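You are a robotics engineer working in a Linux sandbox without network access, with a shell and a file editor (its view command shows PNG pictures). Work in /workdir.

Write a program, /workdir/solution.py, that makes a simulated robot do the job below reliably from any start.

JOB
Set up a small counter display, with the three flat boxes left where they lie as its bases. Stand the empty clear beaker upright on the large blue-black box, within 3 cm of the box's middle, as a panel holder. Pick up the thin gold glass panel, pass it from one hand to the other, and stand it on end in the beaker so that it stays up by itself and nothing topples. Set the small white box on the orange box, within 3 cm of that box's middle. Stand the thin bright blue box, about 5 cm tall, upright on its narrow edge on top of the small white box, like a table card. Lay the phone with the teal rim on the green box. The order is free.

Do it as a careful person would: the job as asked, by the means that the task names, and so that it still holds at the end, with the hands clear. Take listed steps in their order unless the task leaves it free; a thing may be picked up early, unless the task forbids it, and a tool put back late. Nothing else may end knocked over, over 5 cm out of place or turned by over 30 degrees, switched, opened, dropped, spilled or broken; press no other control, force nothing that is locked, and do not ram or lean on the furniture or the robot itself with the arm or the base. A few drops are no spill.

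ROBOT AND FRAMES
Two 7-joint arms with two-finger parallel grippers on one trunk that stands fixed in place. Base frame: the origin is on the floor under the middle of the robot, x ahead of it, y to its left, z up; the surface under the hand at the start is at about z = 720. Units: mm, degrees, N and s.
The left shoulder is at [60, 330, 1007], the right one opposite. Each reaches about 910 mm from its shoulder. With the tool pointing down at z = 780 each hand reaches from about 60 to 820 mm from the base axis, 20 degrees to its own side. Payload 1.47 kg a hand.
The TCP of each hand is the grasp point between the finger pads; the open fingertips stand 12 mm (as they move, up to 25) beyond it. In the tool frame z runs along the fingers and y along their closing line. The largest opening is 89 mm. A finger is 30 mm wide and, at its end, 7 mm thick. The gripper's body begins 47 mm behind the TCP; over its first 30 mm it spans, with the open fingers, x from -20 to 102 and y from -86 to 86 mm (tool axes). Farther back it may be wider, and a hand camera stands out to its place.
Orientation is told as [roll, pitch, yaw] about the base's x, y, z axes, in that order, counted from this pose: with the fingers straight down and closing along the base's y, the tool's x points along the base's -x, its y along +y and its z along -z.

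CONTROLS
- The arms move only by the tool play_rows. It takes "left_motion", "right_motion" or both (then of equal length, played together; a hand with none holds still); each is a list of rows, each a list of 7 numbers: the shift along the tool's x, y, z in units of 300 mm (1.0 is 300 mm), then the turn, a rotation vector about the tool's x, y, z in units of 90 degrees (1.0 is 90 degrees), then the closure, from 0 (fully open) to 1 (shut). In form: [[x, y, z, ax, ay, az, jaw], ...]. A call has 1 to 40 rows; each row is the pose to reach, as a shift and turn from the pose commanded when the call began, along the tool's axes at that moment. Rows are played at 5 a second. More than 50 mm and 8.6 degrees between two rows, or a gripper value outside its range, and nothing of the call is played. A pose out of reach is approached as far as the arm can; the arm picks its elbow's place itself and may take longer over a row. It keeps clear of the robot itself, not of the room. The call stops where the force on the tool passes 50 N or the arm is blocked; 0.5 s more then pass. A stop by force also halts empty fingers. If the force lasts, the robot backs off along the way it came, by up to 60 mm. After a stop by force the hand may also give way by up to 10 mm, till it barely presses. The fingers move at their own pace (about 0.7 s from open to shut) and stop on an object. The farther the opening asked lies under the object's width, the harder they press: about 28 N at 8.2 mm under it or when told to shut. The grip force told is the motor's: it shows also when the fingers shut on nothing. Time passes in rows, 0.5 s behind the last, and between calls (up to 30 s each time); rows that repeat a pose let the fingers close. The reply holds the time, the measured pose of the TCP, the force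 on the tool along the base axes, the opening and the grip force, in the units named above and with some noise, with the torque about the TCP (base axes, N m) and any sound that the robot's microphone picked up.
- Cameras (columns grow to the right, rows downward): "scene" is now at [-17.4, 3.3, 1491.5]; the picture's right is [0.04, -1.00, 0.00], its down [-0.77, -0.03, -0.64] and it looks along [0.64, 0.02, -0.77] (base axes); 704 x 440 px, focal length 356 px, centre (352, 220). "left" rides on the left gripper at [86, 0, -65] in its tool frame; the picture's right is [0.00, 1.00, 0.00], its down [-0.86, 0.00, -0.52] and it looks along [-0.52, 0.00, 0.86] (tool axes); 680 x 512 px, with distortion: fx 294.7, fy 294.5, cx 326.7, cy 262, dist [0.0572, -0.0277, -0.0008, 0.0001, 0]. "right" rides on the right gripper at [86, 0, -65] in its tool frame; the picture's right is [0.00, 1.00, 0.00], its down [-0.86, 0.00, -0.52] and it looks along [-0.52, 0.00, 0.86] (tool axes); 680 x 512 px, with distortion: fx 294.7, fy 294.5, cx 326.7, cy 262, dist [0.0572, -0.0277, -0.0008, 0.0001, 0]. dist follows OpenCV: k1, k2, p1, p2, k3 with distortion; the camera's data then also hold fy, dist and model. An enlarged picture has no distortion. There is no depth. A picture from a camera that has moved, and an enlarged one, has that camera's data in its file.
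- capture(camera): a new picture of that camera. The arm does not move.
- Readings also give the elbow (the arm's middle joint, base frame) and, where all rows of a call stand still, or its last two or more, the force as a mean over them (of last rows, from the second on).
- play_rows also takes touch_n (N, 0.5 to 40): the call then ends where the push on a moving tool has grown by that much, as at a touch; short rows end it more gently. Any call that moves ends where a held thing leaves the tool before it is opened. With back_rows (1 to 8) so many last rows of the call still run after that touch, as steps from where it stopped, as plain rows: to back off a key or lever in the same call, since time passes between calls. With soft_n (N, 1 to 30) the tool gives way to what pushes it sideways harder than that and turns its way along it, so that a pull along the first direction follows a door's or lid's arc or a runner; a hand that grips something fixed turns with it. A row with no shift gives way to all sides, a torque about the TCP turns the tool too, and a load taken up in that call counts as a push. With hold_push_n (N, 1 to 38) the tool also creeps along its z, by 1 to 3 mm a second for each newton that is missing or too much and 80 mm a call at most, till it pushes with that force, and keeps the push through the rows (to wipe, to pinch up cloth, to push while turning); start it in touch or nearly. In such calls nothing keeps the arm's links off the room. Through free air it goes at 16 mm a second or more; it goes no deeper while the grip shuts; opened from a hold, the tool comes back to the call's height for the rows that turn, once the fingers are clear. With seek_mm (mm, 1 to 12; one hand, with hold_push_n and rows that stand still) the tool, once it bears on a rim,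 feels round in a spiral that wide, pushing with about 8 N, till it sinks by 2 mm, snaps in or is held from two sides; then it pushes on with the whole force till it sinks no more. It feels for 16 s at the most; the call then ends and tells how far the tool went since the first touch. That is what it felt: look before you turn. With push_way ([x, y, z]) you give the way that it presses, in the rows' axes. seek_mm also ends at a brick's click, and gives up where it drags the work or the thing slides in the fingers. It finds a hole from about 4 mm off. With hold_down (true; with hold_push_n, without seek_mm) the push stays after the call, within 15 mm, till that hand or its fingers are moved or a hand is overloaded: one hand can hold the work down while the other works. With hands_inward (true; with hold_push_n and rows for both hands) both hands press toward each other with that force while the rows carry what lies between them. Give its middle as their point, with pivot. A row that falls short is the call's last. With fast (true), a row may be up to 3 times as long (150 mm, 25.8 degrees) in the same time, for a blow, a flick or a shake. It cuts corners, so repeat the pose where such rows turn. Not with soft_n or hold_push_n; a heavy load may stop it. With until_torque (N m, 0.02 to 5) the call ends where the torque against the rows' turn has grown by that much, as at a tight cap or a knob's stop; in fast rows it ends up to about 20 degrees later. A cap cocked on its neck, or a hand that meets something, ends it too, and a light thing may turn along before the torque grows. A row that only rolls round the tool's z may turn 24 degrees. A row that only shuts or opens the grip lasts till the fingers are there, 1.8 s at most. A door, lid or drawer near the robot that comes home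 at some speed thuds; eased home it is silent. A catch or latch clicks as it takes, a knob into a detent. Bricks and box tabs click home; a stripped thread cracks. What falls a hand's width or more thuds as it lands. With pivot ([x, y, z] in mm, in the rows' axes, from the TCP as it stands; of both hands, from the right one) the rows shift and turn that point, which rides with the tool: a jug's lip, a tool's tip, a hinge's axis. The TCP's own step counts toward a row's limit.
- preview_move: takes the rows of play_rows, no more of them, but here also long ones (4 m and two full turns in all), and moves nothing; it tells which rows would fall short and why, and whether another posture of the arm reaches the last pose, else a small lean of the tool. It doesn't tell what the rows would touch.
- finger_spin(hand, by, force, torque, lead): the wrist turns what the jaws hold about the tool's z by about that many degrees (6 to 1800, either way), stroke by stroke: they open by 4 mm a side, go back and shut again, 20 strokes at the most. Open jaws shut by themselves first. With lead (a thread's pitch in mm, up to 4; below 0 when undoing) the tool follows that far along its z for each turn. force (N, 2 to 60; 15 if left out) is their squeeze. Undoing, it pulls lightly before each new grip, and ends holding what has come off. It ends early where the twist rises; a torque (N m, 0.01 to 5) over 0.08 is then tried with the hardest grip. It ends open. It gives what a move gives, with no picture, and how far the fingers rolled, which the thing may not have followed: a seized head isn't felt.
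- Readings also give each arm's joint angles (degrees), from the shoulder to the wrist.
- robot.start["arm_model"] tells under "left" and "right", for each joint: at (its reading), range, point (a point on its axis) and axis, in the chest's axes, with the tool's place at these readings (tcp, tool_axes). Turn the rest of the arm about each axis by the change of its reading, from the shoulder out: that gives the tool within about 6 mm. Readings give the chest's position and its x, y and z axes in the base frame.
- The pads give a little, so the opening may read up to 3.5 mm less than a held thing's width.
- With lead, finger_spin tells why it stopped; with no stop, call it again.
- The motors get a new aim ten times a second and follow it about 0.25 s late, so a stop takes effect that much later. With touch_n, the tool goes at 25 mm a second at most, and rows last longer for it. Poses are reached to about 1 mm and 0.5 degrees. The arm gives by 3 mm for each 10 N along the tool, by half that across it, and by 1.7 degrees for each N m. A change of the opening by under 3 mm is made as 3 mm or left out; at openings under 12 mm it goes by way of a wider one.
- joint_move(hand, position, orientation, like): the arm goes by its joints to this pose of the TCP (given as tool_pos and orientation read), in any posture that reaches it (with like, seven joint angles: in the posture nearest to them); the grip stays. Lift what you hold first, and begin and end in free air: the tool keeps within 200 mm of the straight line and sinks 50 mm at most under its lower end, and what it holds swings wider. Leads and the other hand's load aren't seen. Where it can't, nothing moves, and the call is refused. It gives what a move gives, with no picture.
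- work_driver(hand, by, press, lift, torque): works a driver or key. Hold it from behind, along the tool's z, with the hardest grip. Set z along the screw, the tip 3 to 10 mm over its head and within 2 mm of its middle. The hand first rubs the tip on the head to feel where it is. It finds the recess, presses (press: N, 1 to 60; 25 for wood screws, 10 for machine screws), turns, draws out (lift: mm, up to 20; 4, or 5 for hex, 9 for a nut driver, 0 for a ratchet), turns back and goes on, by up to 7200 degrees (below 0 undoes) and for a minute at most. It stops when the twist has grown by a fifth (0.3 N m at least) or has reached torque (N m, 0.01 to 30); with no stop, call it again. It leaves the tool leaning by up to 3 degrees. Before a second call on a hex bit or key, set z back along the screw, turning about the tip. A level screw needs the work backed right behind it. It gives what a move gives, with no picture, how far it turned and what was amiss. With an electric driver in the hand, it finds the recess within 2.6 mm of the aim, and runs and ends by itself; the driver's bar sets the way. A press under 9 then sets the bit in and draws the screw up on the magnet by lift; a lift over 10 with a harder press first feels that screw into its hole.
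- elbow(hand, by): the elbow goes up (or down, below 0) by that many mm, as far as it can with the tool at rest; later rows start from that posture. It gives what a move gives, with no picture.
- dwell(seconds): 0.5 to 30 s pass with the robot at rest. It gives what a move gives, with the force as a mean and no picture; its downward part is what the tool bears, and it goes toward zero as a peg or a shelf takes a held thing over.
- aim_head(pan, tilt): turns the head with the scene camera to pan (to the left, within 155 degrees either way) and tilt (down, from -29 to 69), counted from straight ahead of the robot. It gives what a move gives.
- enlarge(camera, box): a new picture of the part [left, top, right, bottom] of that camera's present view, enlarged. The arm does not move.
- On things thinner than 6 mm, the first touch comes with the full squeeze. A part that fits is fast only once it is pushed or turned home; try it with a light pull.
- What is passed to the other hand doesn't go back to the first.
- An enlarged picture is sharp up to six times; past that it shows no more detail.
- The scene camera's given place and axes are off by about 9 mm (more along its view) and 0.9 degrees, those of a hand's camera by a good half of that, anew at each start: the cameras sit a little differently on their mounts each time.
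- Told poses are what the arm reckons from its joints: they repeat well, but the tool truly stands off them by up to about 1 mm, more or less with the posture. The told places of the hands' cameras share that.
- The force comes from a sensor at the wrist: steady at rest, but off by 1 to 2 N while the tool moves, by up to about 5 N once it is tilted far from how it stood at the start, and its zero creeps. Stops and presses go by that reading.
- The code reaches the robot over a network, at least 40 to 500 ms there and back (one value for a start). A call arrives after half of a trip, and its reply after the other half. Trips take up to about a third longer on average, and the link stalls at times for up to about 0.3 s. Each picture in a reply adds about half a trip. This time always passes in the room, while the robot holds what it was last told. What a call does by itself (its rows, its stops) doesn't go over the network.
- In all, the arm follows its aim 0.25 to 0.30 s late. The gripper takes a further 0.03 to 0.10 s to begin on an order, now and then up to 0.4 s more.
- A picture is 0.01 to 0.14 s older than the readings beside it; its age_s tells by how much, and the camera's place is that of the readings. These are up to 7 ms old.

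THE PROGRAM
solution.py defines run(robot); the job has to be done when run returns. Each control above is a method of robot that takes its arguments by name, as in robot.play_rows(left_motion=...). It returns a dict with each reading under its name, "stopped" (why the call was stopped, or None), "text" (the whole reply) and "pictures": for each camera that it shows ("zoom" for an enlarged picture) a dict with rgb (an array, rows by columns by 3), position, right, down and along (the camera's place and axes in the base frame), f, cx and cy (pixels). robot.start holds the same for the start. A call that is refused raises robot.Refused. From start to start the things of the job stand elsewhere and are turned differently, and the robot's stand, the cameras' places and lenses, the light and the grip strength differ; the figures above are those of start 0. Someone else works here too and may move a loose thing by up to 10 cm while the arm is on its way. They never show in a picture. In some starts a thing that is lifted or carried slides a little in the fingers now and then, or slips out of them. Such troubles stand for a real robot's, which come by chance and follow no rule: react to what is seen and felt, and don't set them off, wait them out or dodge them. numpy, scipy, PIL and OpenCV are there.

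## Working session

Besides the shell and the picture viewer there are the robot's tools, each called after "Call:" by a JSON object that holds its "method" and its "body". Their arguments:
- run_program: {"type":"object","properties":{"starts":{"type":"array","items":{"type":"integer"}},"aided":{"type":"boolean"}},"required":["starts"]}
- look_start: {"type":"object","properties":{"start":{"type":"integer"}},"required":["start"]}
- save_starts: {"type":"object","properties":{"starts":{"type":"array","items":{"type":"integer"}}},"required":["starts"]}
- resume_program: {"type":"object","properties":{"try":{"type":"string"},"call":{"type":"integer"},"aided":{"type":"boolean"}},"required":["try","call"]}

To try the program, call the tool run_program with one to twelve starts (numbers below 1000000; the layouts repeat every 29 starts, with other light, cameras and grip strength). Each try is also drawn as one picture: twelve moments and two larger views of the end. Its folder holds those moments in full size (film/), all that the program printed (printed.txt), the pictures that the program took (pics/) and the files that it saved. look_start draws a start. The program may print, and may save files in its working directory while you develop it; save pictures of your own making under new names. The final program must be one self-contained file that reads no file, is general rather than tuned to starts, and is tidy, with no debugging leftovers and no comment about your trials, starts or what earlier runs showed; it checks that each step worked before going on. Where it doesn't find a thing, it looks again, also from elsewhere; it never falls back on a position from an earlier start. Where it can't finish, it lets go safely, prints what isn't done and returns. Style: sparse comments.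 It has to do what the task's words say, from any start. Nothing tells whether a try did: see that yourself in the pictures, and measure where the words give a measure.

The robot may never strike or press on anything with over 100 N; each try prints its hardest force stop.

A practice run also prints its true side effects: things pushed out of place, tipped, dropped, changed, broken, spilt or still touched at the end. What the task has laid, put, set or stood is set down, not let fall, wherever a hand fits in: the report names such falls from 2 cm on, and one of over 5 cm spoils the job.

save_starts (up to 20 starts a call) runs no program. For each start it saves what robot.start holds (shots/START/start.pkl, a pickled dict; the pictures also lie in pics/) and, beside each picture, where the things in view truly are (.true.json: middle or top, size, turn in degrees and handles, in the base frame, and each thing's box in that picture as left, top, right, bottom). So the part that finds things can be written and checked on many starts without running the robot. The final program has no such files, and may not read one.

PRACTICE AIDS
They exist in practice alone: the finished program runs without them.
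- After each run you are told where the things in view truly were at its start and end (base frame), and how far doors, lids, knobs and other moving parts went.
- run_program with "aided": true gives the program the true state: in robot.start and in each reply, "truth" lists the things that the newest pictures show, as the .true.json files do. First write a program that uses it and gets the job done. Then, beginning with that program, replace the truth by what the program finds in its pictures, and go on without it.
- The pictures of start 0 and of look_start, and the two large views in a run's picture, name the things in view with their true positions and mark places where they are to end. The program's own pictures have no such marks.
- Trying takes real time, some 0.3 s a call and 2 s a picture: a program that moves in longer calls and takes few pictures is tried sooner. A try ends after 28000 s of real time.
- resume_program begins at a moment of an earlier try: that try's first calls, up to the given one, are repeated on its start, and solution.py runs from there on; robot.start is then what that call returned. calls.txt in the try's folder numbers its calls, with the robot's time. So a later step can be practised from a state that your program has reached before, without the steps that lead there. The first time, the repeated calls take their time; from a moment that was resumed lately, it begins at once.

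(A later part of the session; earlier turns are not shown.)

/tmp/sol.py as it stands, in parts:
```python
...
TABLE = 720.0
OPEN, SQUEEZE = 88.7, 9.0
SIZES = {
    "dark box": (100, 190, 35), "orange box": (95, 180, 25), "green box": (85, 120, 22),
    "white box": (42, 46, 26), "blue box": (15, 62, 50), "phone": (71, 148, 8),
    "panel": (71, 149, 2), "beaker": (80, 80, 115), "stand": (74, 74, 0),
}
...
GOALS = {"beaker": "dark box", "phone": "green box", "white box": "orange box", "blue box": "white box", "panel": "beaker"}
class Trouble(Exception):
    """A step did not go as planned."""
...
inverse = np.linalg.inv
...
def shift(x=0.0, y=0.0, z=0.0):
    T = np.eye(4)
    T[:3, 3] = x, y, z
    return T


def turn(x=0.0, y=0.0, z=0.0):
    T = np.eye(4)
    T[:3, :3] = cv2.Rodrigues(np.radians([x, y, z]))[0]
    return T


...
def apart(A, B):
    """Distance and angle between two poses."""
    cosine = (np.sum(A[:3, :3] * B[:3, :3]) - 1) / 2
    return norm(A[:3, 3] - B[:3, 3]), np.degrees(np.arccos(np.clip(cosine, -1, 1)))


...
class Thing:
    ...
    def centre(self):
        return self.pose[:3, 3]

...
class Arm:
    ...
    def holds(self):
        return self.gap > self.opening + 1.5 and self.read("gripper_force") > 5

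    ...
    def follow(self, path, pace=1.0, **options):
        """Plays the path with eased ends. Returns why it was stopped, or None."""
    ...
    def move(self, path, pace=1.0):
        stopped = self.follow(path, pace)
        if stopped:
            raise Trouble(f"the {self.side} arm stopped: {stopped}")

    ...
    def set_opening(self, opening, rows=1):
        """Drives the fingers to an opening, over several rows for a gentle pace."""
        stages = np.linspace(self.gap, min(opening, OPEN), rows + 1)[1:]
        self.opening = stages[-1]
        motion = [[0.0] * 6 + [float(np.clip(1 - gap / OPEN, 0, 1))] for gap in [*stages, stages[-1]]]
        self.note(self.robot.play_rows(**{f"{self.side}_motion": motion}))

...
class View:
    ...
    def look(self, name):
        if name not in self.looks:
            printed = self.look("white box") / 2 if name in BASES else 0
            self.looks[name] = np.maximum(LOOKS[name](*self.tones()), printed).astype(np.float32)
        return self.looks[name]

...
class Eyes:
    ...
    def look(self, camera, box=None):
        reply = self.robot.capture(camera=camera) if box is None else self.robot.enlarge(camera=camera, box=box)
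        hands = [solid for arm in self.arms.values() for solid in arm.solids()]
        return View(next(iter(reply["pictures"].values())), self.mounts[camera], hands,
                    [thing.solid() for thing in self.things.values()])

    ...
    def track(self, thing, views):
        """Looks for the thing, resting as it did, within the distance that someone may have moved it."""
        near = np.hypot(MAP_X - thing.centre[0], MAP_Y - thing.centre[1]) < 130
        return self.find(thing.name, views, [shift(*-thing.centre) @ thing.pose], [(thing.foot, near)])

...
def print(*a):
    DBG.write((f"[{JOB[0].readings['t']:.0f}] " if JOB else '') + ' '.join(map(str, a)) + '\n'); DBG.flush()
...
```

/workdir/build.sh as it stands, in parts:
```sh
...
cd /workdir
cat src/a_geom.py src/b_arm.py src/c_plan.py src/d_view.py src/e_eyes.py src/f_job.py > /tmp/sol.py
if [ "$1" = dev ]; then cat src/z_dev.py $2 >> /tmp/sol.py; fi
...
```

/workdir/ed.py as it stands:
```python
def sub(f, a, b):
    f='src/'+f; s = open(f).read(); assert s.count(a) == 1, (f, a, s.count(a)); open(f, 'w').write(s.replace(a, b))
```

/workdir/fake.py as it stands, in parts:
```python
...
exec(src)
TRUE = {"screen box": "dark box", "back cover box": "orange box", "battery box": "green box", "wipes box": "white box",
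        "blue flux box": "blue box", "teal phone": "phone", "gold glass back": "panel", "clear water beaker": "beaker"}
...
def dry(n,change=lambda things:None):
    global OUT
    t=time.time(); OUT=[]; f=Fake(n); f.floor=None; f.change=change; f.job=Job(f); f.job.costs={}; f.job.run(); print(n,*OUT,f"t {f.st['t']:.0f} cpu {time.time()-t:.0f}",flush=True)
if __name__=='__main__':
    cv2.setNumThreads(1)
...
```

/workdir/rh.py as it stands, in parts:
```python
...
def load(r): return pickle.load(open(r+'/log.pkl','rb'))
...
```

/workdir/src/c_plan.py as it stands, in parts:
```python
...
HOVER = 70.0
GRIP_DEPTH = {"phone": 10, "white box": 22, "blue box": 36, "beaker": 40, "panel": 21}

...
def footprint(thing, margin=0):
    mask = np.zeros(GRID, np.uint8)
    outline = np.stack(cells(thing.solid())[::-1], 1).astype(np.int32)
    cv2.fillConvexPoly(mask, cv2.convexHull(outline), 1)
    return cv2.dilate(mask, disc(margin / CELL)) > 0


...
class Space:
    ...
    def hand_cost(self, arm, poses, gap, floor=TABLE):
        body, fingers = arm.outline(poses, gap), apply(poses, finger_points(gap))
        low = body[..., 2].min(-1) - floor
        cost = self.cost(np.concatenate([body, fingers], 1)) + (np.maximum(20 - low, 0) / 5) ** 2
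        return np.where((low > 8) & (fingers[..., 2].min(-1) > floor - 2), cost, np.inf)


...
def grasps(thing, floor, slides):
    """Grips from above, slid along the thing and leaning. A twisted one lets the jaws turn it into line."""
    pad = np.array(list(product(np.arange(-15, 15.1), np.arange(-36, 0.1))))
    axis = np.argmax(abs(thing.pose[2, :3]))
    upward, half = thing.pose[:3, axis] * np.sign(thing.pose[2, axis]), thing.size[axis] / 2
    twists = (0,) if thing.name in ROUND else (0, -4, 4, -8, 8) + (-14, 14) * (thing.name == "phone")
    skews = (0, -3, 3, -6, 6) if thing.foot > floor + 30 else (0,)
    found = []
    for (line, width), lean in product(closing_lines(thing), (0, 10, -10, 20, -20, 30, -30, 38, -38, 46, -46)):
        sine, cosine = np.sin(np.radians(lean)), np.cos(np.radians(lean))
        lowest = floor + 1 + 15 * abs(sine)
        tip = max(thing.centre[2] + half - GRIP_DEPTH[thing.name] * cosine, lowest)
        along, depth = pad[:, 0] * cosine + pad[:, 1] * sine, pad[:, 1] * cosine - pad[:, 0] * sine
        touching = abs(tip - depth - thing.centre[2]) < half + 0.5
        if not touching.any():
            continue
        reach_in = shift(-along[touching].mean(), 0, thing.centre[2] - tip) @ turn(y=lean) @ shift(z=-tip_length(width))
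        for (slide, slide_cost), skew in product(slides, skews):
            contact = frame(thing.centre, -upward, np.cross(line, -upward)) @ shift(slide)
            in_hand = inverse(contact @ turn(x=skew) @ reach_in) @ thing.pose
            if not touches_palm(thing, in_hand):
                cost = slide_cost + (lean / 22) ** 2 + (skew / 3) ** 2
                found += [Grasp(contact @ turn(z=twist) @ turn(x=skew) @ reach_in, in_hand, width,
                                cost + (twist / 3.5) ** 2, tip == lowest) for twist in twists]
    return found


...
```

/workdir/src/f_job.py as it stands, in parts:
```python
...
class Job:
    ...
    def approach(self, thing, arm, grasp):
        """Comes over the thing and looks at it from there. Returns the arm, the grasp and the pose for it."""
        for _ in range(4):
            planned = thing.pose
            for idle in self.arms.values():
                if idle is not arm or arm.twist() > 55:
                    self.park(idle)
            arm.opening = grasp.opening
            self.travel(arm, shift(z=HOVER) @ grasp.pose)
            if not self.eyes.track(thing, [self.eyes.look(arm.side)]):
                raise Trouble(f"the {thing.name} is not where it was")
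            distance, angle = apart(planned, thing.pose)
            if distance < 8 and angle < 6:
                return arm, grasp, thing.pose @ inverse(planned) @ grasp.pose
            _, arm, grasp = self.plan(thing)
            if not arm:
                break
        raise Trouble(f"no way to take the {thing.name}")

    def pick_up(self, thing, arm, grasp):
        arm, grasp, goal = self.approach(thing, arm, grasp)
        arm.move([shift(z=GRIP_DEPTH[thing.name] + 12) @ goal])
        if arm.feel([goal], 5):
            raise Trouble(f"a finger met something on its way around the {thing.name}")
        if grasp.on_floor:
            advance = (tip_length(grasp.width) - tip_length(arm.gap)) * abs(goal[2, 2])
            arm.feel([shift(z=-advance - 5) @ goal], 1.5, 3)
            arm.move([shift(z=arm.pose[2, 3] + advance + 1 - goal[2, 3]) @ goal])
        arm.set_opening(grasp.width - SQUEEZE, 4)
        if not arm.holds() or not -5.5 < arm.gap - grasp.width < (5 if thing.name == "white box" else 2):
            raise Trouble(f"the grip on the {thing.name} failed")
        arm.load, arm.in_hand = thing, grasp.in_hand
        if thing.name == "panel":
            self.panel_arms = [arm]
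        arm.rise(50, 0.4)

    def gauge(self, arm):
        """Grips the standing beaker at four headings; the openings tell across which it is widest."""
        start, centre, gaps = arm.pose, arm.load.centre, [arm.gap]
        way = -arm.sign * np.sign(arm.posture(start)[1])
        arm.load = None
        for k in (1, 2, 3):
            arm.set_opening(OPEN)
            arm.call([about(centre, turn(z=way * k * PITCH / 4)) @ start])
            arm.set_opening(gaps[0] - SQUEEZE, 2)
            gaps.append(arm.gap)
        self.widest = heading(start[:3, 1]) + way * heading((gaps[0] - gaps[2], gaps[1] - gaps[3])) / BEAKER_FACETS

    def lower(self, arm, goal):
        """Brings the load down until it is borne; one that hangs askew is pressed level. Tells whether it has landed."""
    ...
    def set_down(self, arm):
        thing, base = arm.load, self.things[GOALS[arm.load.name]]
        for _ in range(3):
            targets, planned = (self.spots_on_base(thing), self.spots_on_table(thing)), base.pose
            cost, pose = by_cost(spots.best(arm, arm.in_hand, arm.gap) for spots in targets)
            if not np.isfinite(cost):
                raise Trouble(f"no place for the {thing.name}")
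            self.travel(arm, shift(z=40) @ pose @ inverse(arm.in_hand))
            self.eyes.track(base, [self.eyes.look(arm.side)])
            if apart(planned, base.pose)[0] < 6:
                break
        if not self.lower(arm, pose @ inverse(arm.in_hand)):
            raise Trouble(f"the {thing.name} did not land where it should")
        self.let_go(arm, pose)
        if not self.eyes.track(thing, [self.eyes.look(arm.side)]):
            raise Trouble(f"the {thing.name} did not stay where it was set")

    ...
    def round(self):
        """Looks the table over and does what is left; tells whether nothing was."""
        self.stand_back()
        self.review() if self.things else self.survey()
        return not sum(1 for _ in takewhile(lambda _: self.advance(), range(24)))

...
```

```bash
cd /workdir && export OMP_NUM_THREADS=1 OPENBLAS_NUM_THREADS=1; python3 - <<'EOF'
from ed import sub
sub('f_job.py','''        arm.set_opening(grasp.width - SQUEEZE, 4)
        if not arm.holds() or not''','''        arm.set_opening(grasp.width - SQUEEZE, 4)
        if arm.holds() and arm.gap > grasp.width + 0.6 and apart(thing.pose, goal @ grasp.in_hand)[1] > 2:
            self.square_up(arm, thing, goal @ grasp.in_hand)
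        if not arm.holds() or not''')
sub('f_job.py','''    def pick_up(self, thing, arm, grasp):
''','''    def square_up(self, arm, thing, pose):
        """Turns a thing that is gripped askew to the pose, where it lies, and grips it anew."""
        start, opening = arm.pose, arm.opening
        arm.follow([pose @ inverse(thing.pose) @ start], 0.4)
        arm.set_opening(OPEN, 2)
        thing.pose = pose
        arm.move([start], 0.6)
        arm.set_opening(opening, 4)

    def pick_up(self, thing, arm, grasp):
''')
sub('c_plan.py','A twisted one lets the jaws turn it into line.','A twisted one first turns it into line.')
sub('f_job.py','''            gaps.append(arm.gap)
''','''            gaps.append(arm.gap)
        if np.ptp(gaps) > 4:
            raise Trouble("the beaker does not stand between the fingers")
''')
sub('f_job.py','''        if not self.eyes.track(thing, [self.eyes.look(arm.side)]):
            raise Trouble(f"the {thing.name} did not stay''','''        if thing.name != "beaker" and not self.eyes.track(thing, [self.eyes.look(arm.side)]):
            raise Trouble(f"the {thing.name} did not stay''')
sub('f_job.py','''            if apart(planned, base.pose)[0] < 6:
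                break
''','''            if apart(planned, base.pose)[0] < 12:
                base.pose = planned
                break
''')
sub('c_plan.py','low = body[..., 2].min(-1) - floor','low = body[..., 2].min(-1) - min(floor, TABLE + SIZES["dark box"][2])')
EOF
grep -o '"gold glass back"[^}]*' shots/0/pics/*scene*.true.json | head -1 | cut -c1-400; python3 -c "
import json,glob
for t in json.load(open(glob.glob('shots/0/pics/*scene*.true.json')[0]))['things']: print(t)" | cut -c1-300
cat > t_top.py <<'EOF'
from fake import *
import fake
cv2.setNumThreads(1)
def toppled(name,rest,rng,spot=None):
    def change(things):
        t=things[name]; goal=things[GOALS[name] if name!='blue box' else 'orange box'] if name!='panel' else things['dark box']; others=[o for o in things.values() if o is not t]
        for _ in range(200):
            xy=t.centre[:2]+rng.uniform(0,.8)*(goal.centre[:2]-t.centre[:2])+rng.normal(0,30,2)
            n=Thing(name,turn(z=rng.uniform(0,360))@rest); n.pose=shift(*xy,TABLE+n.height/2)@n.pose
            if not any((footprint(n,4)&footprint(o)).any() for o in others): break
        t.pose=n.pose; print('  at',xy.round(),end=' ')
    return change
if __name__=='__main__':
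    name,rest=sys.argv[1],eval(sys.argv[2])
    for n in map(int,sys.argv[3:]): dry(n,toppled(name,rest,np.random.default_rng(n)))
EOF
(python3 t_top.py "blue box" "turn(y=90)" 1 2 3 5 6 9 11 12 13 15 17 19 > /tmp/a.txt 2>&1 &); python3 t_top.py "white box" "turn(y=90)" 1 2 3 5 6 9 11 12 13 15 17 19 > /tmp/b.txt 2>&1; sleep 10; cat /tmp/a.txt /tmp/b.txt | sed 's/| beake[^|[]*//; s/\[p[a-z ]*[0-9]*\]//g; s/| p[^|[]*//g; s/  */ /g' | cut -c1-170
```

```text
"gold glass back", "centre": [730.0, -50.0, 816.0], "size": [149.0, 71.0, 2.0], "yaw": 90.0, "tilt": 0, "foot_top_z": [815.0, 817.0], "box": [356, 158, 411, 176]
{'name': 'clear water beaker', 'centre': [490.0, -150.0, 778.0], 'size': [80.0, 78.0, 115.0], 'yaw': 90.0, 'tilt': 0, 'foot_top_z': [720.0, 835.0], 'box': [407, 219, 447, 271]}
{'name': 'screen box', 'centre': [503.0, 10.0, 737.0], 'size': [100.0, 190.0, 35.0], 'yaw': -29.0, 'tilt': 0, 'foot_top_z': [720.0, 755.0], 'box': [318, 218, 402, 284]}
{'name': 'gold glass back', 'centre': [730.0, -50.0, 816.0], 'size': [149.0, 71.0, 2.0], 'yaw': 90.0, 'tilt': 0, 'foot_top_z': [815.0, 817.0], 'box': [356, 158, 411, 176]}
{'name': 'wipes box', 'centre': [650.0, 269.0, 733.0], 'size': [42.0, 46.0, 26.0], 'yaw': -74.0, 'tilt': 0, 'foot_top_z': [720.0, 746.0], 'box': [261, 195, 279, 215]}
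{'name': 'back cover box', 'centre': [433.0, 334.0, 732.0], 'size': [95.0, 180.0, 25.0], 'yaw': 25.0, 'tilt': 0, 'foot_top_z': [720.0, 745.0], 'box': [187, 242, 269, 301]}
{'name': 'blue flux box', 'centre': [604.0, 388.0, 745.0], 'size': [15.0, 62.0, 50.0], 'yaw': -52.0, 'tilt': 0, 'foot_top_z': [720.0, 770.0], 'box': [214, 200, 233, 227]}
{'name': 'teal phone', 'centre': [735.0, 63.0, 724.0], 'size': [71.0, 148.0, 8.0], 'yaw': -99.0, 'tilt': 0, 'foot_top_z': [720.0, 728.0], 'box': [327, 169, 359, 208]}
{'name': 'battery box', 'centre': [514.0, -360.0, 731.0], 'size': [85.0, 120.0, 22.0], 'yaw': 20.0, 'tilt': 0, 'foot_top_z': [720.0, 742.0], 'box': [474, 230, 535, 272]}
 at [693. 414.] Not done: the blue box is not in its place at the white box.
1 | white l 0.2 (0.2) [blue inf] [blue inf] [blue inf] t 215 cpu 9
 at [631. 335.] Not done: the blue box is not in its place at the white box.
2 | white l 0.9 (0.2) [blue inf] [blue inf] [blue inf] t 202 cpu 5
 at [531. 343.] Not done: the blue box is not in its place at the white box.
3 | white l 0.5 (0.2) [blue inf] [blue inf] [blue inf] t 212 cpu 8
 at [698. 354.] Not done: the blue box is not in its place at the white box.
5 | white l 0.9 (0.2) [blue inf] [blue inf] [blue inf] t 202 cpu 5
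 at [726. 354.] Not done: the blue box is not in its place at the white box.
6 | white l 1.3 (0.8) [blue inf] [blue inf] [blue inf] t 200 cpu 5
 at [702. 291.] Not done: the blue box is not in its place at the white box.
9 | white l 2.5 (0.8) [blue inf] [blue inf] [blue inf] t 213 cpu 5
 at [687. 408.] Not done: the blue box is not in its place at the white box.
11 | white l 0.4 (0.2) [blue inf] [blue inf] [blue inf] t 190 cpu 8
 at [718. 416.] Not done: the blue box is not in its place at the white box.
12 | white l 0.2 (0.2) [blue inf] [blue inf] [blue inf] t 219 cpu 8
 at [614. 428.] Not done: the blue box is not in its place at the white box.
13 | white l 0.5 (0.2) [blue inf] [blue inf] [blue inf] t 193 cpu 4
 at [725. 363.] Not done: the blue box is not in its place at the white box.
15 | white l 0.2 (0.2) [blue inf] [blue inf] [blue inf] t 208 cpu 5
 at [565. 337.] Not done: the blue box is not in its place at the white box.
17 | white l 0.2 (0.2) [blue inf] [blue inf] [blue inf] t 198 cpu 6
 at [664. 286.] Not done: the blue box is not in its place at the white box.
19 | white l 0.2 (0.2) [blue inf] [blue inf] [blue inf] t 211 cpu 5
 at [658. 304.] Not done: the white box is not in its place at the orange box.
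Not done: the blue box is not in its place at the white box.
1 [white inf] [white inf] [white inf] t 199 cpu 8
 at [638. 275.] Not done: the white box is not in its place at the orange box.
Not done: the blue box is not in its place at the white box.
2 [white inf] [white inf] [white inf] t 181 cpu 4
 at [485. 251.] Not done: the white box is not in its place at the orange box.
Not done: the blue box is not in its place at the white box.
3 [white inf] [white inf] [white inf] t 191 cpu 7
 at [649. 266.] Not done: the white box is not in its place at the orange box.
Not done: the blue box is not in its place at the white box.
5 [white inf] [white inf] [white inf] t 173 cpu 5
 at [766. 282.] Not done: the white box is not in its place at the orange box.
Not done: the blue box is not in its place at the white box.
6 [white inf] [white inf] [white inf] t 175 cpu 5
 at [643. 200.] Not done: the white box is not in its place at the orange box.
Not done: the blue box is not in its place at the white box.
9 [white inf] [white inf] [white inf] t 175 cpu 5
 at [510. 267.] Not done: the white box is not in its place at the orange box.
Not done: the blue box is not in its place at the white box.
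11 [white inf] [white inf] [white inf] t 168 cpu 8
 at [738. 264.] Not done: the white box is not in its place at the orange box.
Not done: the blue box is not in its place at the white box.
12 [white inf] [white inf] [white inf] t 187 cpu 8
 at [696. 347.] Not done: the white box is not in its place at the orange box.
Not done: the blue box is not in its place at the white box.
13 [white inf] [white inf] [white inf] t 173 cpu 4
 at [663. 226.] Not done: the white box is not in its place at the orange box.
Not done: the blue box is not in its place at the white box.
15 [white inf] [white inf] [white inf] t 170 cpu 5
 at [606. 175.] Not done: the white box is not in its place at the orange box.
Not done: the blue box is not in its place at the white box.
17 [white inf] [white inf] [white inf] t 178 cpu 5
 at [671. 233.] Not done: the white box is not in its place at the orange box.
Not done: the blue box is not in its place at the white box.
19 [white inf] [white inf] [white inf] t 181 cpu 5
```

```bash
cd /workdir && ls && wc -l src/*.py && cat build.sh && cat src/a_geom.py src/b_arm.py
```

```text
base0.py
brief.sh
build.sh
cal.pkl
dbg.txt
ed.py
fake.py
fakeall.sh
gm.py
kin0.py
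log.pkl
mosaic.py
o1.txt
o2.txt
order.py
pics
rh.py
runs
shots
show.py
solution.py
src
src_014
src_aided
start0
stats0.py
t1.py
t2.py
t3.py
t4.py
t5.py
t6.py
t7.py
t8.py
t_b10.py
t_bg.py
t_g.py
t_refit.py
t_route.py
t_top.py
t_trk.py
tab.py
v
vh.py
  145 src/a_geom.py
  208 src/b_arm.py
  176 src/c_plan.py
  201 src/d_view.py
  163 src/e_eyes.py
  438 src/f_job.py
  100 src/z_dev.py
 1431 total
#!/bin/bash
# ./build.sh [dev [extra.py]]
cd /workdir
cat src/a_geom.py src/b_arm.py src/c_plan.py src/d_view.py src/e_eyes.py src/f_job.py > /tmp/sol.py
if [ "$1" = dev ]; then cat src/z_dev.py $2 >> /tmp/sol.py; fi
python3 -m py_compile /tmp/sol.py && cp /tmp/sol.py solution.py; wc -l solution.py
"""Sets up the counter display: beaker with panel, white box with blue card, phone."""
from itertools import product, takewhile

import cv2
import numpy as np
from scipy.spatial.distance import cdist
from scipy.spatial.transform import Rotation

TABLE = 720.0
OPEN, SQUEEZE = 88.7, 9.0
SIZES = {
    "dark box": (100, 190, 35), "orange box": (95, 180, 25), "green box": (85, 120, 22),
    "white box": (42, 46, 26), "blue box": (15, 62, 50), "phone": (71, 148, 8),
    "panel": (71, 149, 2), "beaker": (80, 80, 115), "stand": (74, 74, 0),
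}
CORNER_RADIUS = {"phone": 9, "panel": 9, "beaker": 40, "stand": 37}
BEAKER_PROFILE = ((0.965, -55), (1, 57.5))
BEAKER_FACETS = 14
BASES = ("dark box", "orange box", "green box")
ROUND = ("beaker", "stand")
GOALS = {"beaker": "dark box", "phone": "green box", "white box": "orange box", "blue box": "white box", "panel": "beaker"}


class Trouble(Exception):
    """A step did not go as planned."""


# ---------------------------------------------------------------- geometry

UP = np.array([0.0, 0.0, 1.0])
inverse = np.linalg.inv


def norm(v):
    return np.linalg.norm(v, axis=-1)


def unit(v):
    return v / np.maximum(norm(v), 1e-9)[..., None]


def dot(a, b):
    return np.sum(a * b, axis=-1)


def across(v, axis):
    return v - axis * dot(v, axis)[..., None]


def shift(x=0.0, y=0.0, z=0.0):
    T = np.eye(4)
    T[:3, 3] = x, y, z
    return T


def turn(x=0.0, y=0.0, z=0.0):
    T = np.eye(4)
    T[:3, :3] = cv2.Rodrigues(np.radians([x, y, z]))[0]
    return T


def about(point, T):
    return shift(*point) @ T @ shift(*np.negative(point))


def frame(position, z, x):
    z = unit(np.asarray(z, float))
    x = unit(across(np.asarray(x, float), z))
    T = np.tile(np.eye(4), (*z.shape[:-1], 1, 1))
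    T[..., :3, :] = np.stack([x, np.cross(z, x), z, position], -1)
    return T


def apply(T, points):
    return points @ np.swapaxes(T[..., :3, :3], -1, -2) + T[..., None, :3, 3]


def apart(A, B):
    """Distance and angle between two poses."""
    cosine = (np.sum(A[:3, :3] * B[:3, :3]) - 1) / 2
    return norm(A[:3, 3] - B[:3, 3]), np.degrees(np.arccos(np.clip(cosine, -1, 1)))


def blend(A, B, t):
    rotvec = Rotation.from_matrix(A[:3, :3].T @ B[:3, :3]).as_rotvec(degrees=True)
    return shift(*(t * (B[:3, 3] - A[:3, 3]))) @ A @ turn(*(t * rotvec))


def heading(v):
    return np.degrees(np.arctan2(v[1], v[0]))


def block(x, y, z, step=np.inf):
    """Points on the surface of a box given by its three ranges."""
    axes = [np.linspace(a, b, max(int(np.ceil(abs(b - a) / step)), 1) + 1) for a, b in (x, y, z)]
    points = np.array(list(product(*axes)))
    return points[((points == points.min(0)) | (points == points.max(0))).any(1)]


DOWN = turn(y=180)


class Thing:
    def __init__(self, name, pose, size=None):
        self.name, self.pose = name, pose
        self.size = np.array(SIZES[name] if size is None else size, float)
        half, radius = self.size / 2, CORNER_RADIUS.get(name, 0)
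        arc = np.linspace(0, np.pi / 2, 1 + radius // 3)
        quarter = half[:2] - radius + radius * np.c_[np.cos(arc), np.sin(arc)]
        ring = np.unique(np.vstack([quarter * sign for sign in product((1, -1), repeat=2)]).round(6), axis=0)
        profile = BEAKER_PROFILE if name == "beaker" else ((1, -half[2]), (1, half[2]))
        self.corners = np.vstack([np.c_[ring * scale, np.full(len(ring), z)] for scale, z in profile])
        self.skin = self.corners if name in ROUND else block(*zip(-half, half), step=25)

    @property
    def centre(self):
        return self.pose[:3, 3]

    @property
    def height(self):
        return np.abs(self.pose[2, :3]) @ self.size

    @property
    def top(self):
        return self.centre[2] + self.height / 2

    @property
    def foot(self):
        return self.centre[2] - self.height / 2

    @property
    def upright(self):
        return abs(self.pose[2, 2]) > 0.97

    def solid(self):
        return apply(self.pose, self.corners)

    def visible_corners(self):
        """Of the white box only the top stands out from what is around it."""
        return self.corners[np.argsort(self.solid()[:, 2])[4:]] if self.name == "white box" else self.corners

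    def offset_from(self, other):
        return norm(self.centre[:2] - other.centre[:2])


# ---------------------------------------------------------------- arms

def tip_length(gap):
    """How far the fingertips stand beyond the TCP; the linkage carries them forward as it shuts."""
    return np.sqrt(55.0 ** 2 - (gap / 2 - 9) ** 2) - 30.0


def finger_points(gap):
    tip, y = tip_length(gap), gap / 2
    one = np.vstack([block((-15, 15), (y, y + 7), (tip - 14, tip), 10),
                     block((-15, 15), (y, y + 14), (tip - 50, tip - 18), 16)])
    return np.vstack([one, one * [1, -1, 1]])


def link_points(gap):
    return np.array([[x, y, z] for x in (-15, 15) for y, z in
                     zip(np.linspace(gap / 2 + 20, 53 + 0.38 * gap, 4), np.linspace(-34, -62, 4))])


def body_points(gap):
    wrist = [[48 * np.cos(a), 48 * np.sin(a), z] for a in np.arange(10) * np.pi / 5 for z in (-130, -170, -210)]
    return np.vstack([link_points(gap), link_points(gap) * [1, -1, 1], wrist,
                      block((-26, 26), (-50, 50), (-100, -47), 20),
                      block((-55, -35), (-15, 15), (-120, -72), 30),
                      block((70, 104), (-15, 15), (-85, -47), 20)])


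UNDERSIDE = 66 * unit(np.array([(x, y, -1.0) for x, y in product((-1.2, 0, 1.2), repeat=2)]))


class Arm:
    UPPER, FORE, OFFSET, TOOL = 297.7, 351.2, 76.0, 247.0
    SPAN, ROLL = 634.0, 162.0

    def __init__(self, robot, readings, side):
        self.robot, self.readings, self.side = robot, readings, side
        self.sign = 1 if side == "left" else -1
        self.shoulder = np.add(readings["chest position"], readings["arm_model"][side]["point"][0])
        self.opening = OPEN
        self.load = self.in_hand = None

    def read(self, name):
        return self.readings[f"{self.side}_{name}"]

    @property
    def pose(self):
        T = shift(*self.read("tool_pos"))
        T[:3, :3] = Rotation.from_euler("xyz", self.read("orientation"), degrees=True).as_matrix()
        return T @ DOWN

    @property
    def gap(self):
        return self.read("finger_gap")

    def holds(self):
        return self.gap > self.opening + 1.5 and self.read("gripper_force") > 5

    def solids(self):
        """The hand as convex parts, for masking it in pictures."""
        finger = finger_points(self.gap)
        finger = finger[finger[:, 1] > 0]
        link = np.vstack([link_points(self.gap), block((-15, 15), (self.gap / 2, 45), (-48, -62))])
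        parts = [part * [1, side, 1] for part in (finger, link) for side in (1, -1)]
        return [apply(self.pose, part) for part in (*parts, block((-26, 26), (-50, 50), (-250, -47)))]

    def wrist(self, position, z):
        """Shoulder-to-wrist span, direction of the wrist offset and wrist bend, with the elbow up."""
        back = self.shoulder - position + self.TOOL * z
        inward = unit(across(back, z))
        span = norm(back - self.OFFSET * inward)
        for _ in range(3):
            line = self.OFFSET * inward - back
            length = np.clip(norm(line), 100, self.UPPER + self.FORE - 1)
            line = unit(line)
            slope = np.arccos((length ** 2 + self.FORE ** 2 - self.UPPER ** 2) / (2 * length * self.FORE))
            slope = (slope + np.radians(12.7))[..., None]
            fore = line * np.cos(slope) - unit(across(UP, line)) * np.sin(slope)
            inward = -unit(across(fore, z))
        bend = np.degrees(np.arctan2(norm(np.cross(fore, z)), dot(fore, z)))
        return span, inward, np.where(dot(inward, back) < 0, -bend, bend)

    def posture(self, T):
        span, inward, bend = self.wrist(T[..., :3, 3], T[..., :3, 2])
        roll = self.sign * np.degrees(np.arctan2(-dot(inward, T[..., :3, 1]), -dot(inward, T[..., :3, 0])))
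        return span, roll, bend

    def strain(self, T):
        """Cost of holding these poses; infinite where the arm cannot."""
        span, roll, bend = self.posture(T)
        cost = np.maximum(span - 610, 0) / 12 + np.maximum(abs(roll) - 135, 0) / 15 + np.maximum(40 - bend, 0) / 10
        return np.where((span < self.SPAN) & (span > 230) & (abs(roll) < self.ROLL) & (bend > 20), cost, np.inf)

    def outline(self, poses, gap):
        """Points on the hand, the wrist and the forearm at these poses."""
        position, z = poses[:, :3, 3], poses[:, :3, 2]
        centre = position - self.TOOL * z
        wrist = centre + self.OFFSET * self.wrist(position, z)[1]
        fore = unit(self.shoulder + [0, 0, 120] - wrist)
        joints = np.stack([centre] + [wrist + d * fore for d in (0, 50, 100, 150, 200)], 1)
        links = (joints[:, :, None] + UNDERSIDE).reshape(len(poses), -1, 3)
        return np.concatenate([apply(poses, body_points(gap)), links], 1)

    def pulled_in(self, positions, z):
        for _ in range(40):
            excess = self.wrist(positions, z)[0] - self.SPAN + 0.5
            if excess.max() < 0.4:
                break
            positions = positions + np.maximum(excess, 0)[..., None] * unit(across(self.shoulder - positions, UP))
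        return positions

    def route(self, goal, height, bow):
        """Three legs of poses: up to the height, across in a bow and down to the goal, the wrist rolling the way it can."""
        start = self.pose
        first, last = self.posture(start)[1], self.posture(goal)[1]
        first += 360 * np.round((self.read("joint angles")[6] - first) / 360)
        a, b = start[:3, 3], goal[:3, 3]
        high_a, high_b = (np.array([p[0], p[1], max(p[2], height)]) for p in (a, b))
        legs = []
        for p, q, t0, t1 in ((a, high_a, 0, 0), (high_a, high_b, 0, 1), (high_b, b, 1, 1)):
            count = norm(q - p) * (1 + abs(bow)) / 20 + (t1 - t0) * (abs(last - first) + apart(start, goal)[1]) / 15
            s = np.linspace(0, 1, int(np.ceil(count)) + 1)[:, None]
            t = t0 + s * (t1 - t0)
            z = unit(start[:3, 2] * (1 - t) + goal[:3, 2] * t)
            positions = self.pulled_in(p + s * (q - p) + bow * np.sin(np.pi * s) * np.cross(UP, q - p), z)
            roll, x = np.radians(-self.sign * (first + t * (last - first))), -self.wrist(positions, z)[1]
            legs.append(frame(positions, z, x * np.cos(roll) + np.cross(z, x) * np.sin(roll)))
        return legs

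    def note(self, reply):
        self.readings.update(reply)
        if self.load:
            self.load.pose = self.pose @ self.in_hand

    def call(self, poses, **options):
        base, rows = inverse(self.pose), []
        for T in poses:
            step = base @ T
            rotvec = Rotation.from_matrix(step[:3, :3]).as_rotvec(degrees=True)
            rows.append([*(step[:3, 3] / 300).tolist(), *(rotvec / 90).tolist(), float(1 - self.opening / OPEN)])
        self.note(self.robot.play_rows(**{f"{self.side}_motion": rows}, **options))
        if self.load and not self.holds():
            raise Trouble(f"the {self.load.name} slipped out of the {self.side} hand")
        return self.readings["stopped"]

    def follow(self, path, pace=1.0, **options):
        """Plays the path with eased ends. Returns why it was stopped, or None."""
        path = [self.pose] + list(path)
        steps = [max(d / 44, a / 7.5, 1e-6) / pace for d, a in (apart(A, B) for A, B in zip(path, path[1:]))]
        marks = np.concatenate([[0], np.cumsum(steps)])
        rows = np.arange(int(np.ceil(marks[-1])) + (0 if options else 2))
        speed = np.minimum(np.minimum(rows, rows[::-1]) + 1, 1 if options else 3)
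        poses = []
        for mark in np.cumsum(speed) / speed.sum() * marks[-1]:
            k = min(np.searchsorted(marks, mark) - 1, len(steps) - 1)
            poses.append(blend(path[k], path[k + 1], (mark - marks[k]) / steps[k]))
        count = next((k for k, T in enumerate(poses[:40]) if apart(self.pose, T)[1] > 168), min(len(poses), 40))
        stopped = self.call(poses[:count], **options)
        distance, angle = apart(self.pose, poses[count - 1])
        if stopped or distance > (12 if poses[count:] else 5.5) or angle > 4:
            return stopped or "it fell short"
        return self.follow(poses[count - 1:], pace, **options) if poses[count:] else None

    def move(self, path, pace=1.0):
        stopped = self.follow(path, pace)
        if stopped:
            raise Trouble(f"the {self.side} arm stopped: {stopped}")

    def feel(self, path, step, force=4.0):
        """Moves along the path in short rows; tells whether something was touched."""
        stopped = self.follow(path, step / 44, touch_n=force)
        if stopped and "as much as was asked" not in stopped:
            raise Trouble(f"the {self.side} arm stopped: {stopped}")
        return bool(stopped)

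    def rise(self, by, pace=0.6):
        z = self.pose[:3, 2]
        goal = shift(*self.pulled_in(self.pose[:3, 3] + by * UP, z) - self.pose[:3, 3]) @ self.pose
        self.move([goal], pace)

    def set_opening(self, opening, rows=1):
        """Drives the fingers to an opening, over several rows for a gentle pace."""
        stages = np.linspace(self.gap, min(opening, OPEN), rows + 1)[1:]
        self.opening = stages[-1]
        motion = [[0.0] * 6 + [float(np.clip(1 - gap / OPEN, 0, 1))] for gap in [*stages, stages[-1]]]
        self.note(self.robot.play_rows(**{f"{self.side}_motion": motion}))

    def raise_elbow(self):
        position, z = self.pose[:3, 3], self.pose[:3, 2]
        line = unit(position - self.TOOL * z + self.OFFSET * self.wrist(position, z)[1] - self.shoulder)
        if unit(across(self.read("elbow") - self.shoulder, line)) @ unit(across(UP, line)) < np.cos(np.radians(30)):
            self.note(self.robot.elbow(hand=self.side, by=200))

    def twist(self):
        """How far the shoulder's joints are wound against each other; in the end it runs the first into its limit."""
        return abs(self.read("joint angles")[0] + self.sign * heading(self.pose[:3, 3] - self.shoulder))

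    def unwind(self):
        if self.twist() < 20:
            return
        joints = self.read("joint angles")
        like = [-self.sign * heading(self.pose[:3, 3] - self.shoulder), 0, 0, joints[3], 0, joints[5], self.posture(self.pose)[1]]
        try:
            self.note(self.robot.joint_move(hand=self.side, position=self.read("tool_pos"),
                                            orientation=self.read("orientation"), like=[float(a) for a in like]))
        except self.robot.Refused:
            self.raise_elbow()
```

```bash
cd /workdir && cat src/c_plan.py
```

```text
# ---------------------------------------------------------------- free space and grasps

CELL, CORNER, GRID = 4.0, np.array([100.0, -800.0]), (250, 400)
MAP_X, MAP_Y = np.indices(GRID) * CELL + CORNER[:, None, None]
HOVER = 70.0
GRIP_DEPTH = {"phone": 10, "white box": 22, "blue box": 36, "beaker": 40, "panel": 21}


def cells(points):
    index = np.clip(np.round((points[..., :2] - CORNER) / CELL).astype(int), 0, np.subtract(GRID, 1))
    return index[..., 0], index[..., 1]


def disc(radius):
    return cv2.getStructuringElement(cv2.MORPH_ELLIPSE, (2 * int(radius) + 1,) * 2)


def footprint(thing, margin=0):
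    mask = np.zeros(GRID, np.uint8)
    outline = np.stack(cells(thing.solid())[::-1], 1).astype(np.int32)
    cv2.fillConvexPoly(mask, cv2.convexHull(outline), 1)
    return cv2.dilate(mask, disc(margin / CELL)) > 0


class Heights:
    """A height map of obstacles that tells how far sets of points keep from them."""
    RADII = (0, 4, 8, 12, 20, 32)

    def __init__(self, heights):
        self.maps = [cv2.dilate(heights.astype(np.float32), disc(r / CELL)) for r in self.RADII]

    def clearance(self, world):
        index, z = cells(world), world[..., 2]
        best = np.clip(z - self.maps[0][index], -20, 40)
        for radius, heights in zip(self.RADII[1:], self.maps[1:]):
            best = np.minimum(best, np.hypot(radius - 2, np.maximum(z - heights[index], 0)))
        return best.min(-1)


class Space:
    """Known things are hard obstacles; the clutter map errs on the tall side, so it only costs."""

    def __init__(self, things, clutter):
        heights = np.zeros(GRID)
        for thing in things:
            standing_panel = thing.name == "panel" and not thing.upright
            heights = np.maximum(heights, footprint(thing, 20 * standing_panel) * (thing.top + 10 * standing_panel))
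        self.known, self.clutter = Heights(heights), Heights(clutter)

    def cost(self, points):
        known, clutter = self.known.clearance(points), self.clutter.clearance(points)
        cost = (np.maximum(24 - known, 0) / 7) ** 2 + (np.maximum(12 - clutter, 0) / 8) ** 2
        return np.where(known > 3, cost, np.inf)

    def hand_cost(self, arm, poses, gap, floor=TABLE):
        body, fingers = arm.outline(poses, gap), apply(poses, finger_points(gap))
        low = body[..., 2].min(-1) - min(floor, TABLE + SIZES["dark box"][2])
        cost = self.cost(np.concatenate([body, fingers], 1)) + (np.maximum(20 - low, 0) / 5) ** 2
        return np.where((low > 8) & (fingers[..., 2].min(-1) > floor - 2), cost, np.inf)


class Grasp:
    def __init__(self, pose, in_hand, width, cost, on_floor):
        self.pose, self.in_hand, self.width, self.cost, self.on_floor = pose, in_hand, width, cost, on_floor
        self.opening = min(width + 34, OPEN)


def closing_lines(thing):
    """Directions across which a thing fits the jaws, each with its width."""
    if thing.name in ROUND and thing.upright:
        return [(turn(z=a)[:3, 0], thing.size[0]) for a in range(0, 360, 15)]
    level = np.argsort(abs(thing.pose[2, :3]))[:2]
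    if thing.name == "blue box" and thing.upright:
        level = [0]
    return [(sign * thing.pose[:3, k], thing.size[k]) for k in level for sign in (1, -1) if thing.size[k] <= 80]


def touches_palm(thing, in_hand):
    x, y, z = apply(in_hand, thing.skin).T
    return np.any((z < -41) & (abs(y) < 55) & ((abs(x) < 30) | (abs(x - 87) < 24)))


def grasps(thing, floor, slides):
    """Grips from above, slid along the thing and leaning. A twisted one first turns it into line."""
    pad = np.array(list(product(np.arange(-15, 15.1), np.arange(-36, 0.1))))
    axis = np.argmax(abs(thing.pose[2, :3]))
    upward, half = thing.pose[:3, axis] * np.sign(thing.pose[2, axis]), thing.size[axis] / 2
    twists = (0,) if thing.name in ROUND else (0, -4, 4, -8, 8) + (-14, 14) * (thing.name == "phone")
    skews = (0, -3, 3, -6, 6) if thing.foot > floor + 30 else (0,)
    found = []
    for (line, width), lean in product(closing_lines(thing), (0, 10, -10, 20, -20, 30, -30, 38, -38, 46, -46)):
        sine, cosine = np.sin(np.radians(lean)), np.cos(np.radians(lean))
        lowest = floor + 1 + 15 * abs(sine)
        tip = max(thing.centre[2] + half - GRIP_DEPTH[thing.name] * cosine, lowest)
        along, depth = pad[:, 0] * cosine + pad[:, 1] * sine, pad[:, 1] * cosine - pad[:, 0] * sine
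        touching = abs(tip - depth - thing.centre[2]) < half + 0.5
        if not touching.any():
            continue
        reach_in = shift(-along[touching].mean(), 0, thing.centre[2] - tip) @ turn(y=lean) @ shift(z=-tip_length(width))
        for (slide, slide_cost), skew in product(slides, skews):
            contact = frame(thing.centre, -upward, np.cross(line, -upward)) @ shift(slide)
            in_hand = inverse(contact @ turn(x=skew) @ reach_in) @ thing.pose
            if not touches_palm(thing, in_hand):
                cost = slide_cost + (lean / 22) ** 2 + (skew / 3) ** 2
                found += [Grasp(contact @ turn(z=twist) @ turn(x=skew) @ reach_in, in_hand, width,
                                cost + (twist / 3.5) ** 2, tip == lowest) for twist in twists]
    return found


def reach_cost(arm, poses, rise=HOVER):
    return np.where(poses[:, 2, 2] < -0.55, arm.strain(poses) + arm.strain(shift(z=rise) @ poses) / 2, np.inf)


def cheapest(costs, count):
    return [k for k in np.argsort(costs)[:count] if np.isfinite(costs[k])]


def by_cost(options):
    return min(options, key=lambda option: option[0])


def settle(costs, extra):
    """The lowest of the costs and its row, once extra(rows) is added; that is worked out only as far as needed."""
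    best, order = (np.inf, 0), cheapest(costs, 300)
    for rows in (order[k:k + 12] for k in range(0, len(order), 12)):
        if costs[rows[0]] < best[0]:
            best = by_cost([best, *zip(costs[rows] + extra(rows), rows)])
    return best


def rank_grasps(arm, candidates, space, floor):
    """The grasps that this arm can make, as (cost, grasp), cheapest first."""
    ranked = []
    for opening in {g.opening for g in candidates}:
        group = [g for g in candidates if g.opening == opening]
        poses = np.array([g.pose for g in group])
        costs = np.array([g.cost for g in group]) + reach_cost(arm, poses)
        rows = cheapest(costs, 900)
        if rows:
            ranked += zip(costs[rows] + space.hand_cost(arm, poses[rows], opening, floor), [group[k] for k in rows])
    return sorted((pair for pair in ranked if np.isfinite(pair[0])), key=lambda pair: pair[0])[:80]


class Spots:
    """Poses in which a thing may be set down, with their costs."""

    def __init__(self, thing, poses, costs, space, floor):
        self.space, self.floor = space, floor
        poses = np.array(poses)
        costs = costs + space.cost(apply(poses, thing.skin))
        keep = np.argsort(costs)[:600]
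        self.poses, self.costs = poses[keep], costs[keep]

    def best(self, arm, in_hand, width):
        """The cost and the thing's pose for the best spot, held like this."""
        tools = self.poses @ inverse(in_hand)
        cost, row = settle(self.costs + reach_cost(arm, tools),
                           lambda rows: self.space.hand_cost(arm, tools[rows], min(width + 20, OPEN), self.floor))
        return cost, self.poses[row]


# Poses in which the right hand may offer the panel, its free end toward the left hand.
OFFERS = np.array([shift(x, y, z) @ turn(z=yaw) @ turn(x=rise) for x, y, z, yaw, rise in
                   product((420, 480, 540), range(-150, 151, 75), (880, 930, 980, 1030), (-20, 0, 20), (0, 15, 30, 45))])
MIRROR = np.diag([1.0, -1, 1, 1])


def held_end(in_hand):
    return np.sign((inverse(in_hand) @ [0, 0, 5, 1])[1])


def hands_apart(A, B):
    hand = np.vstack([finger_points(OPEN), body_points(OPEN)])
    return cdist(apply(A, hand), apply(B, hand)).min()
```

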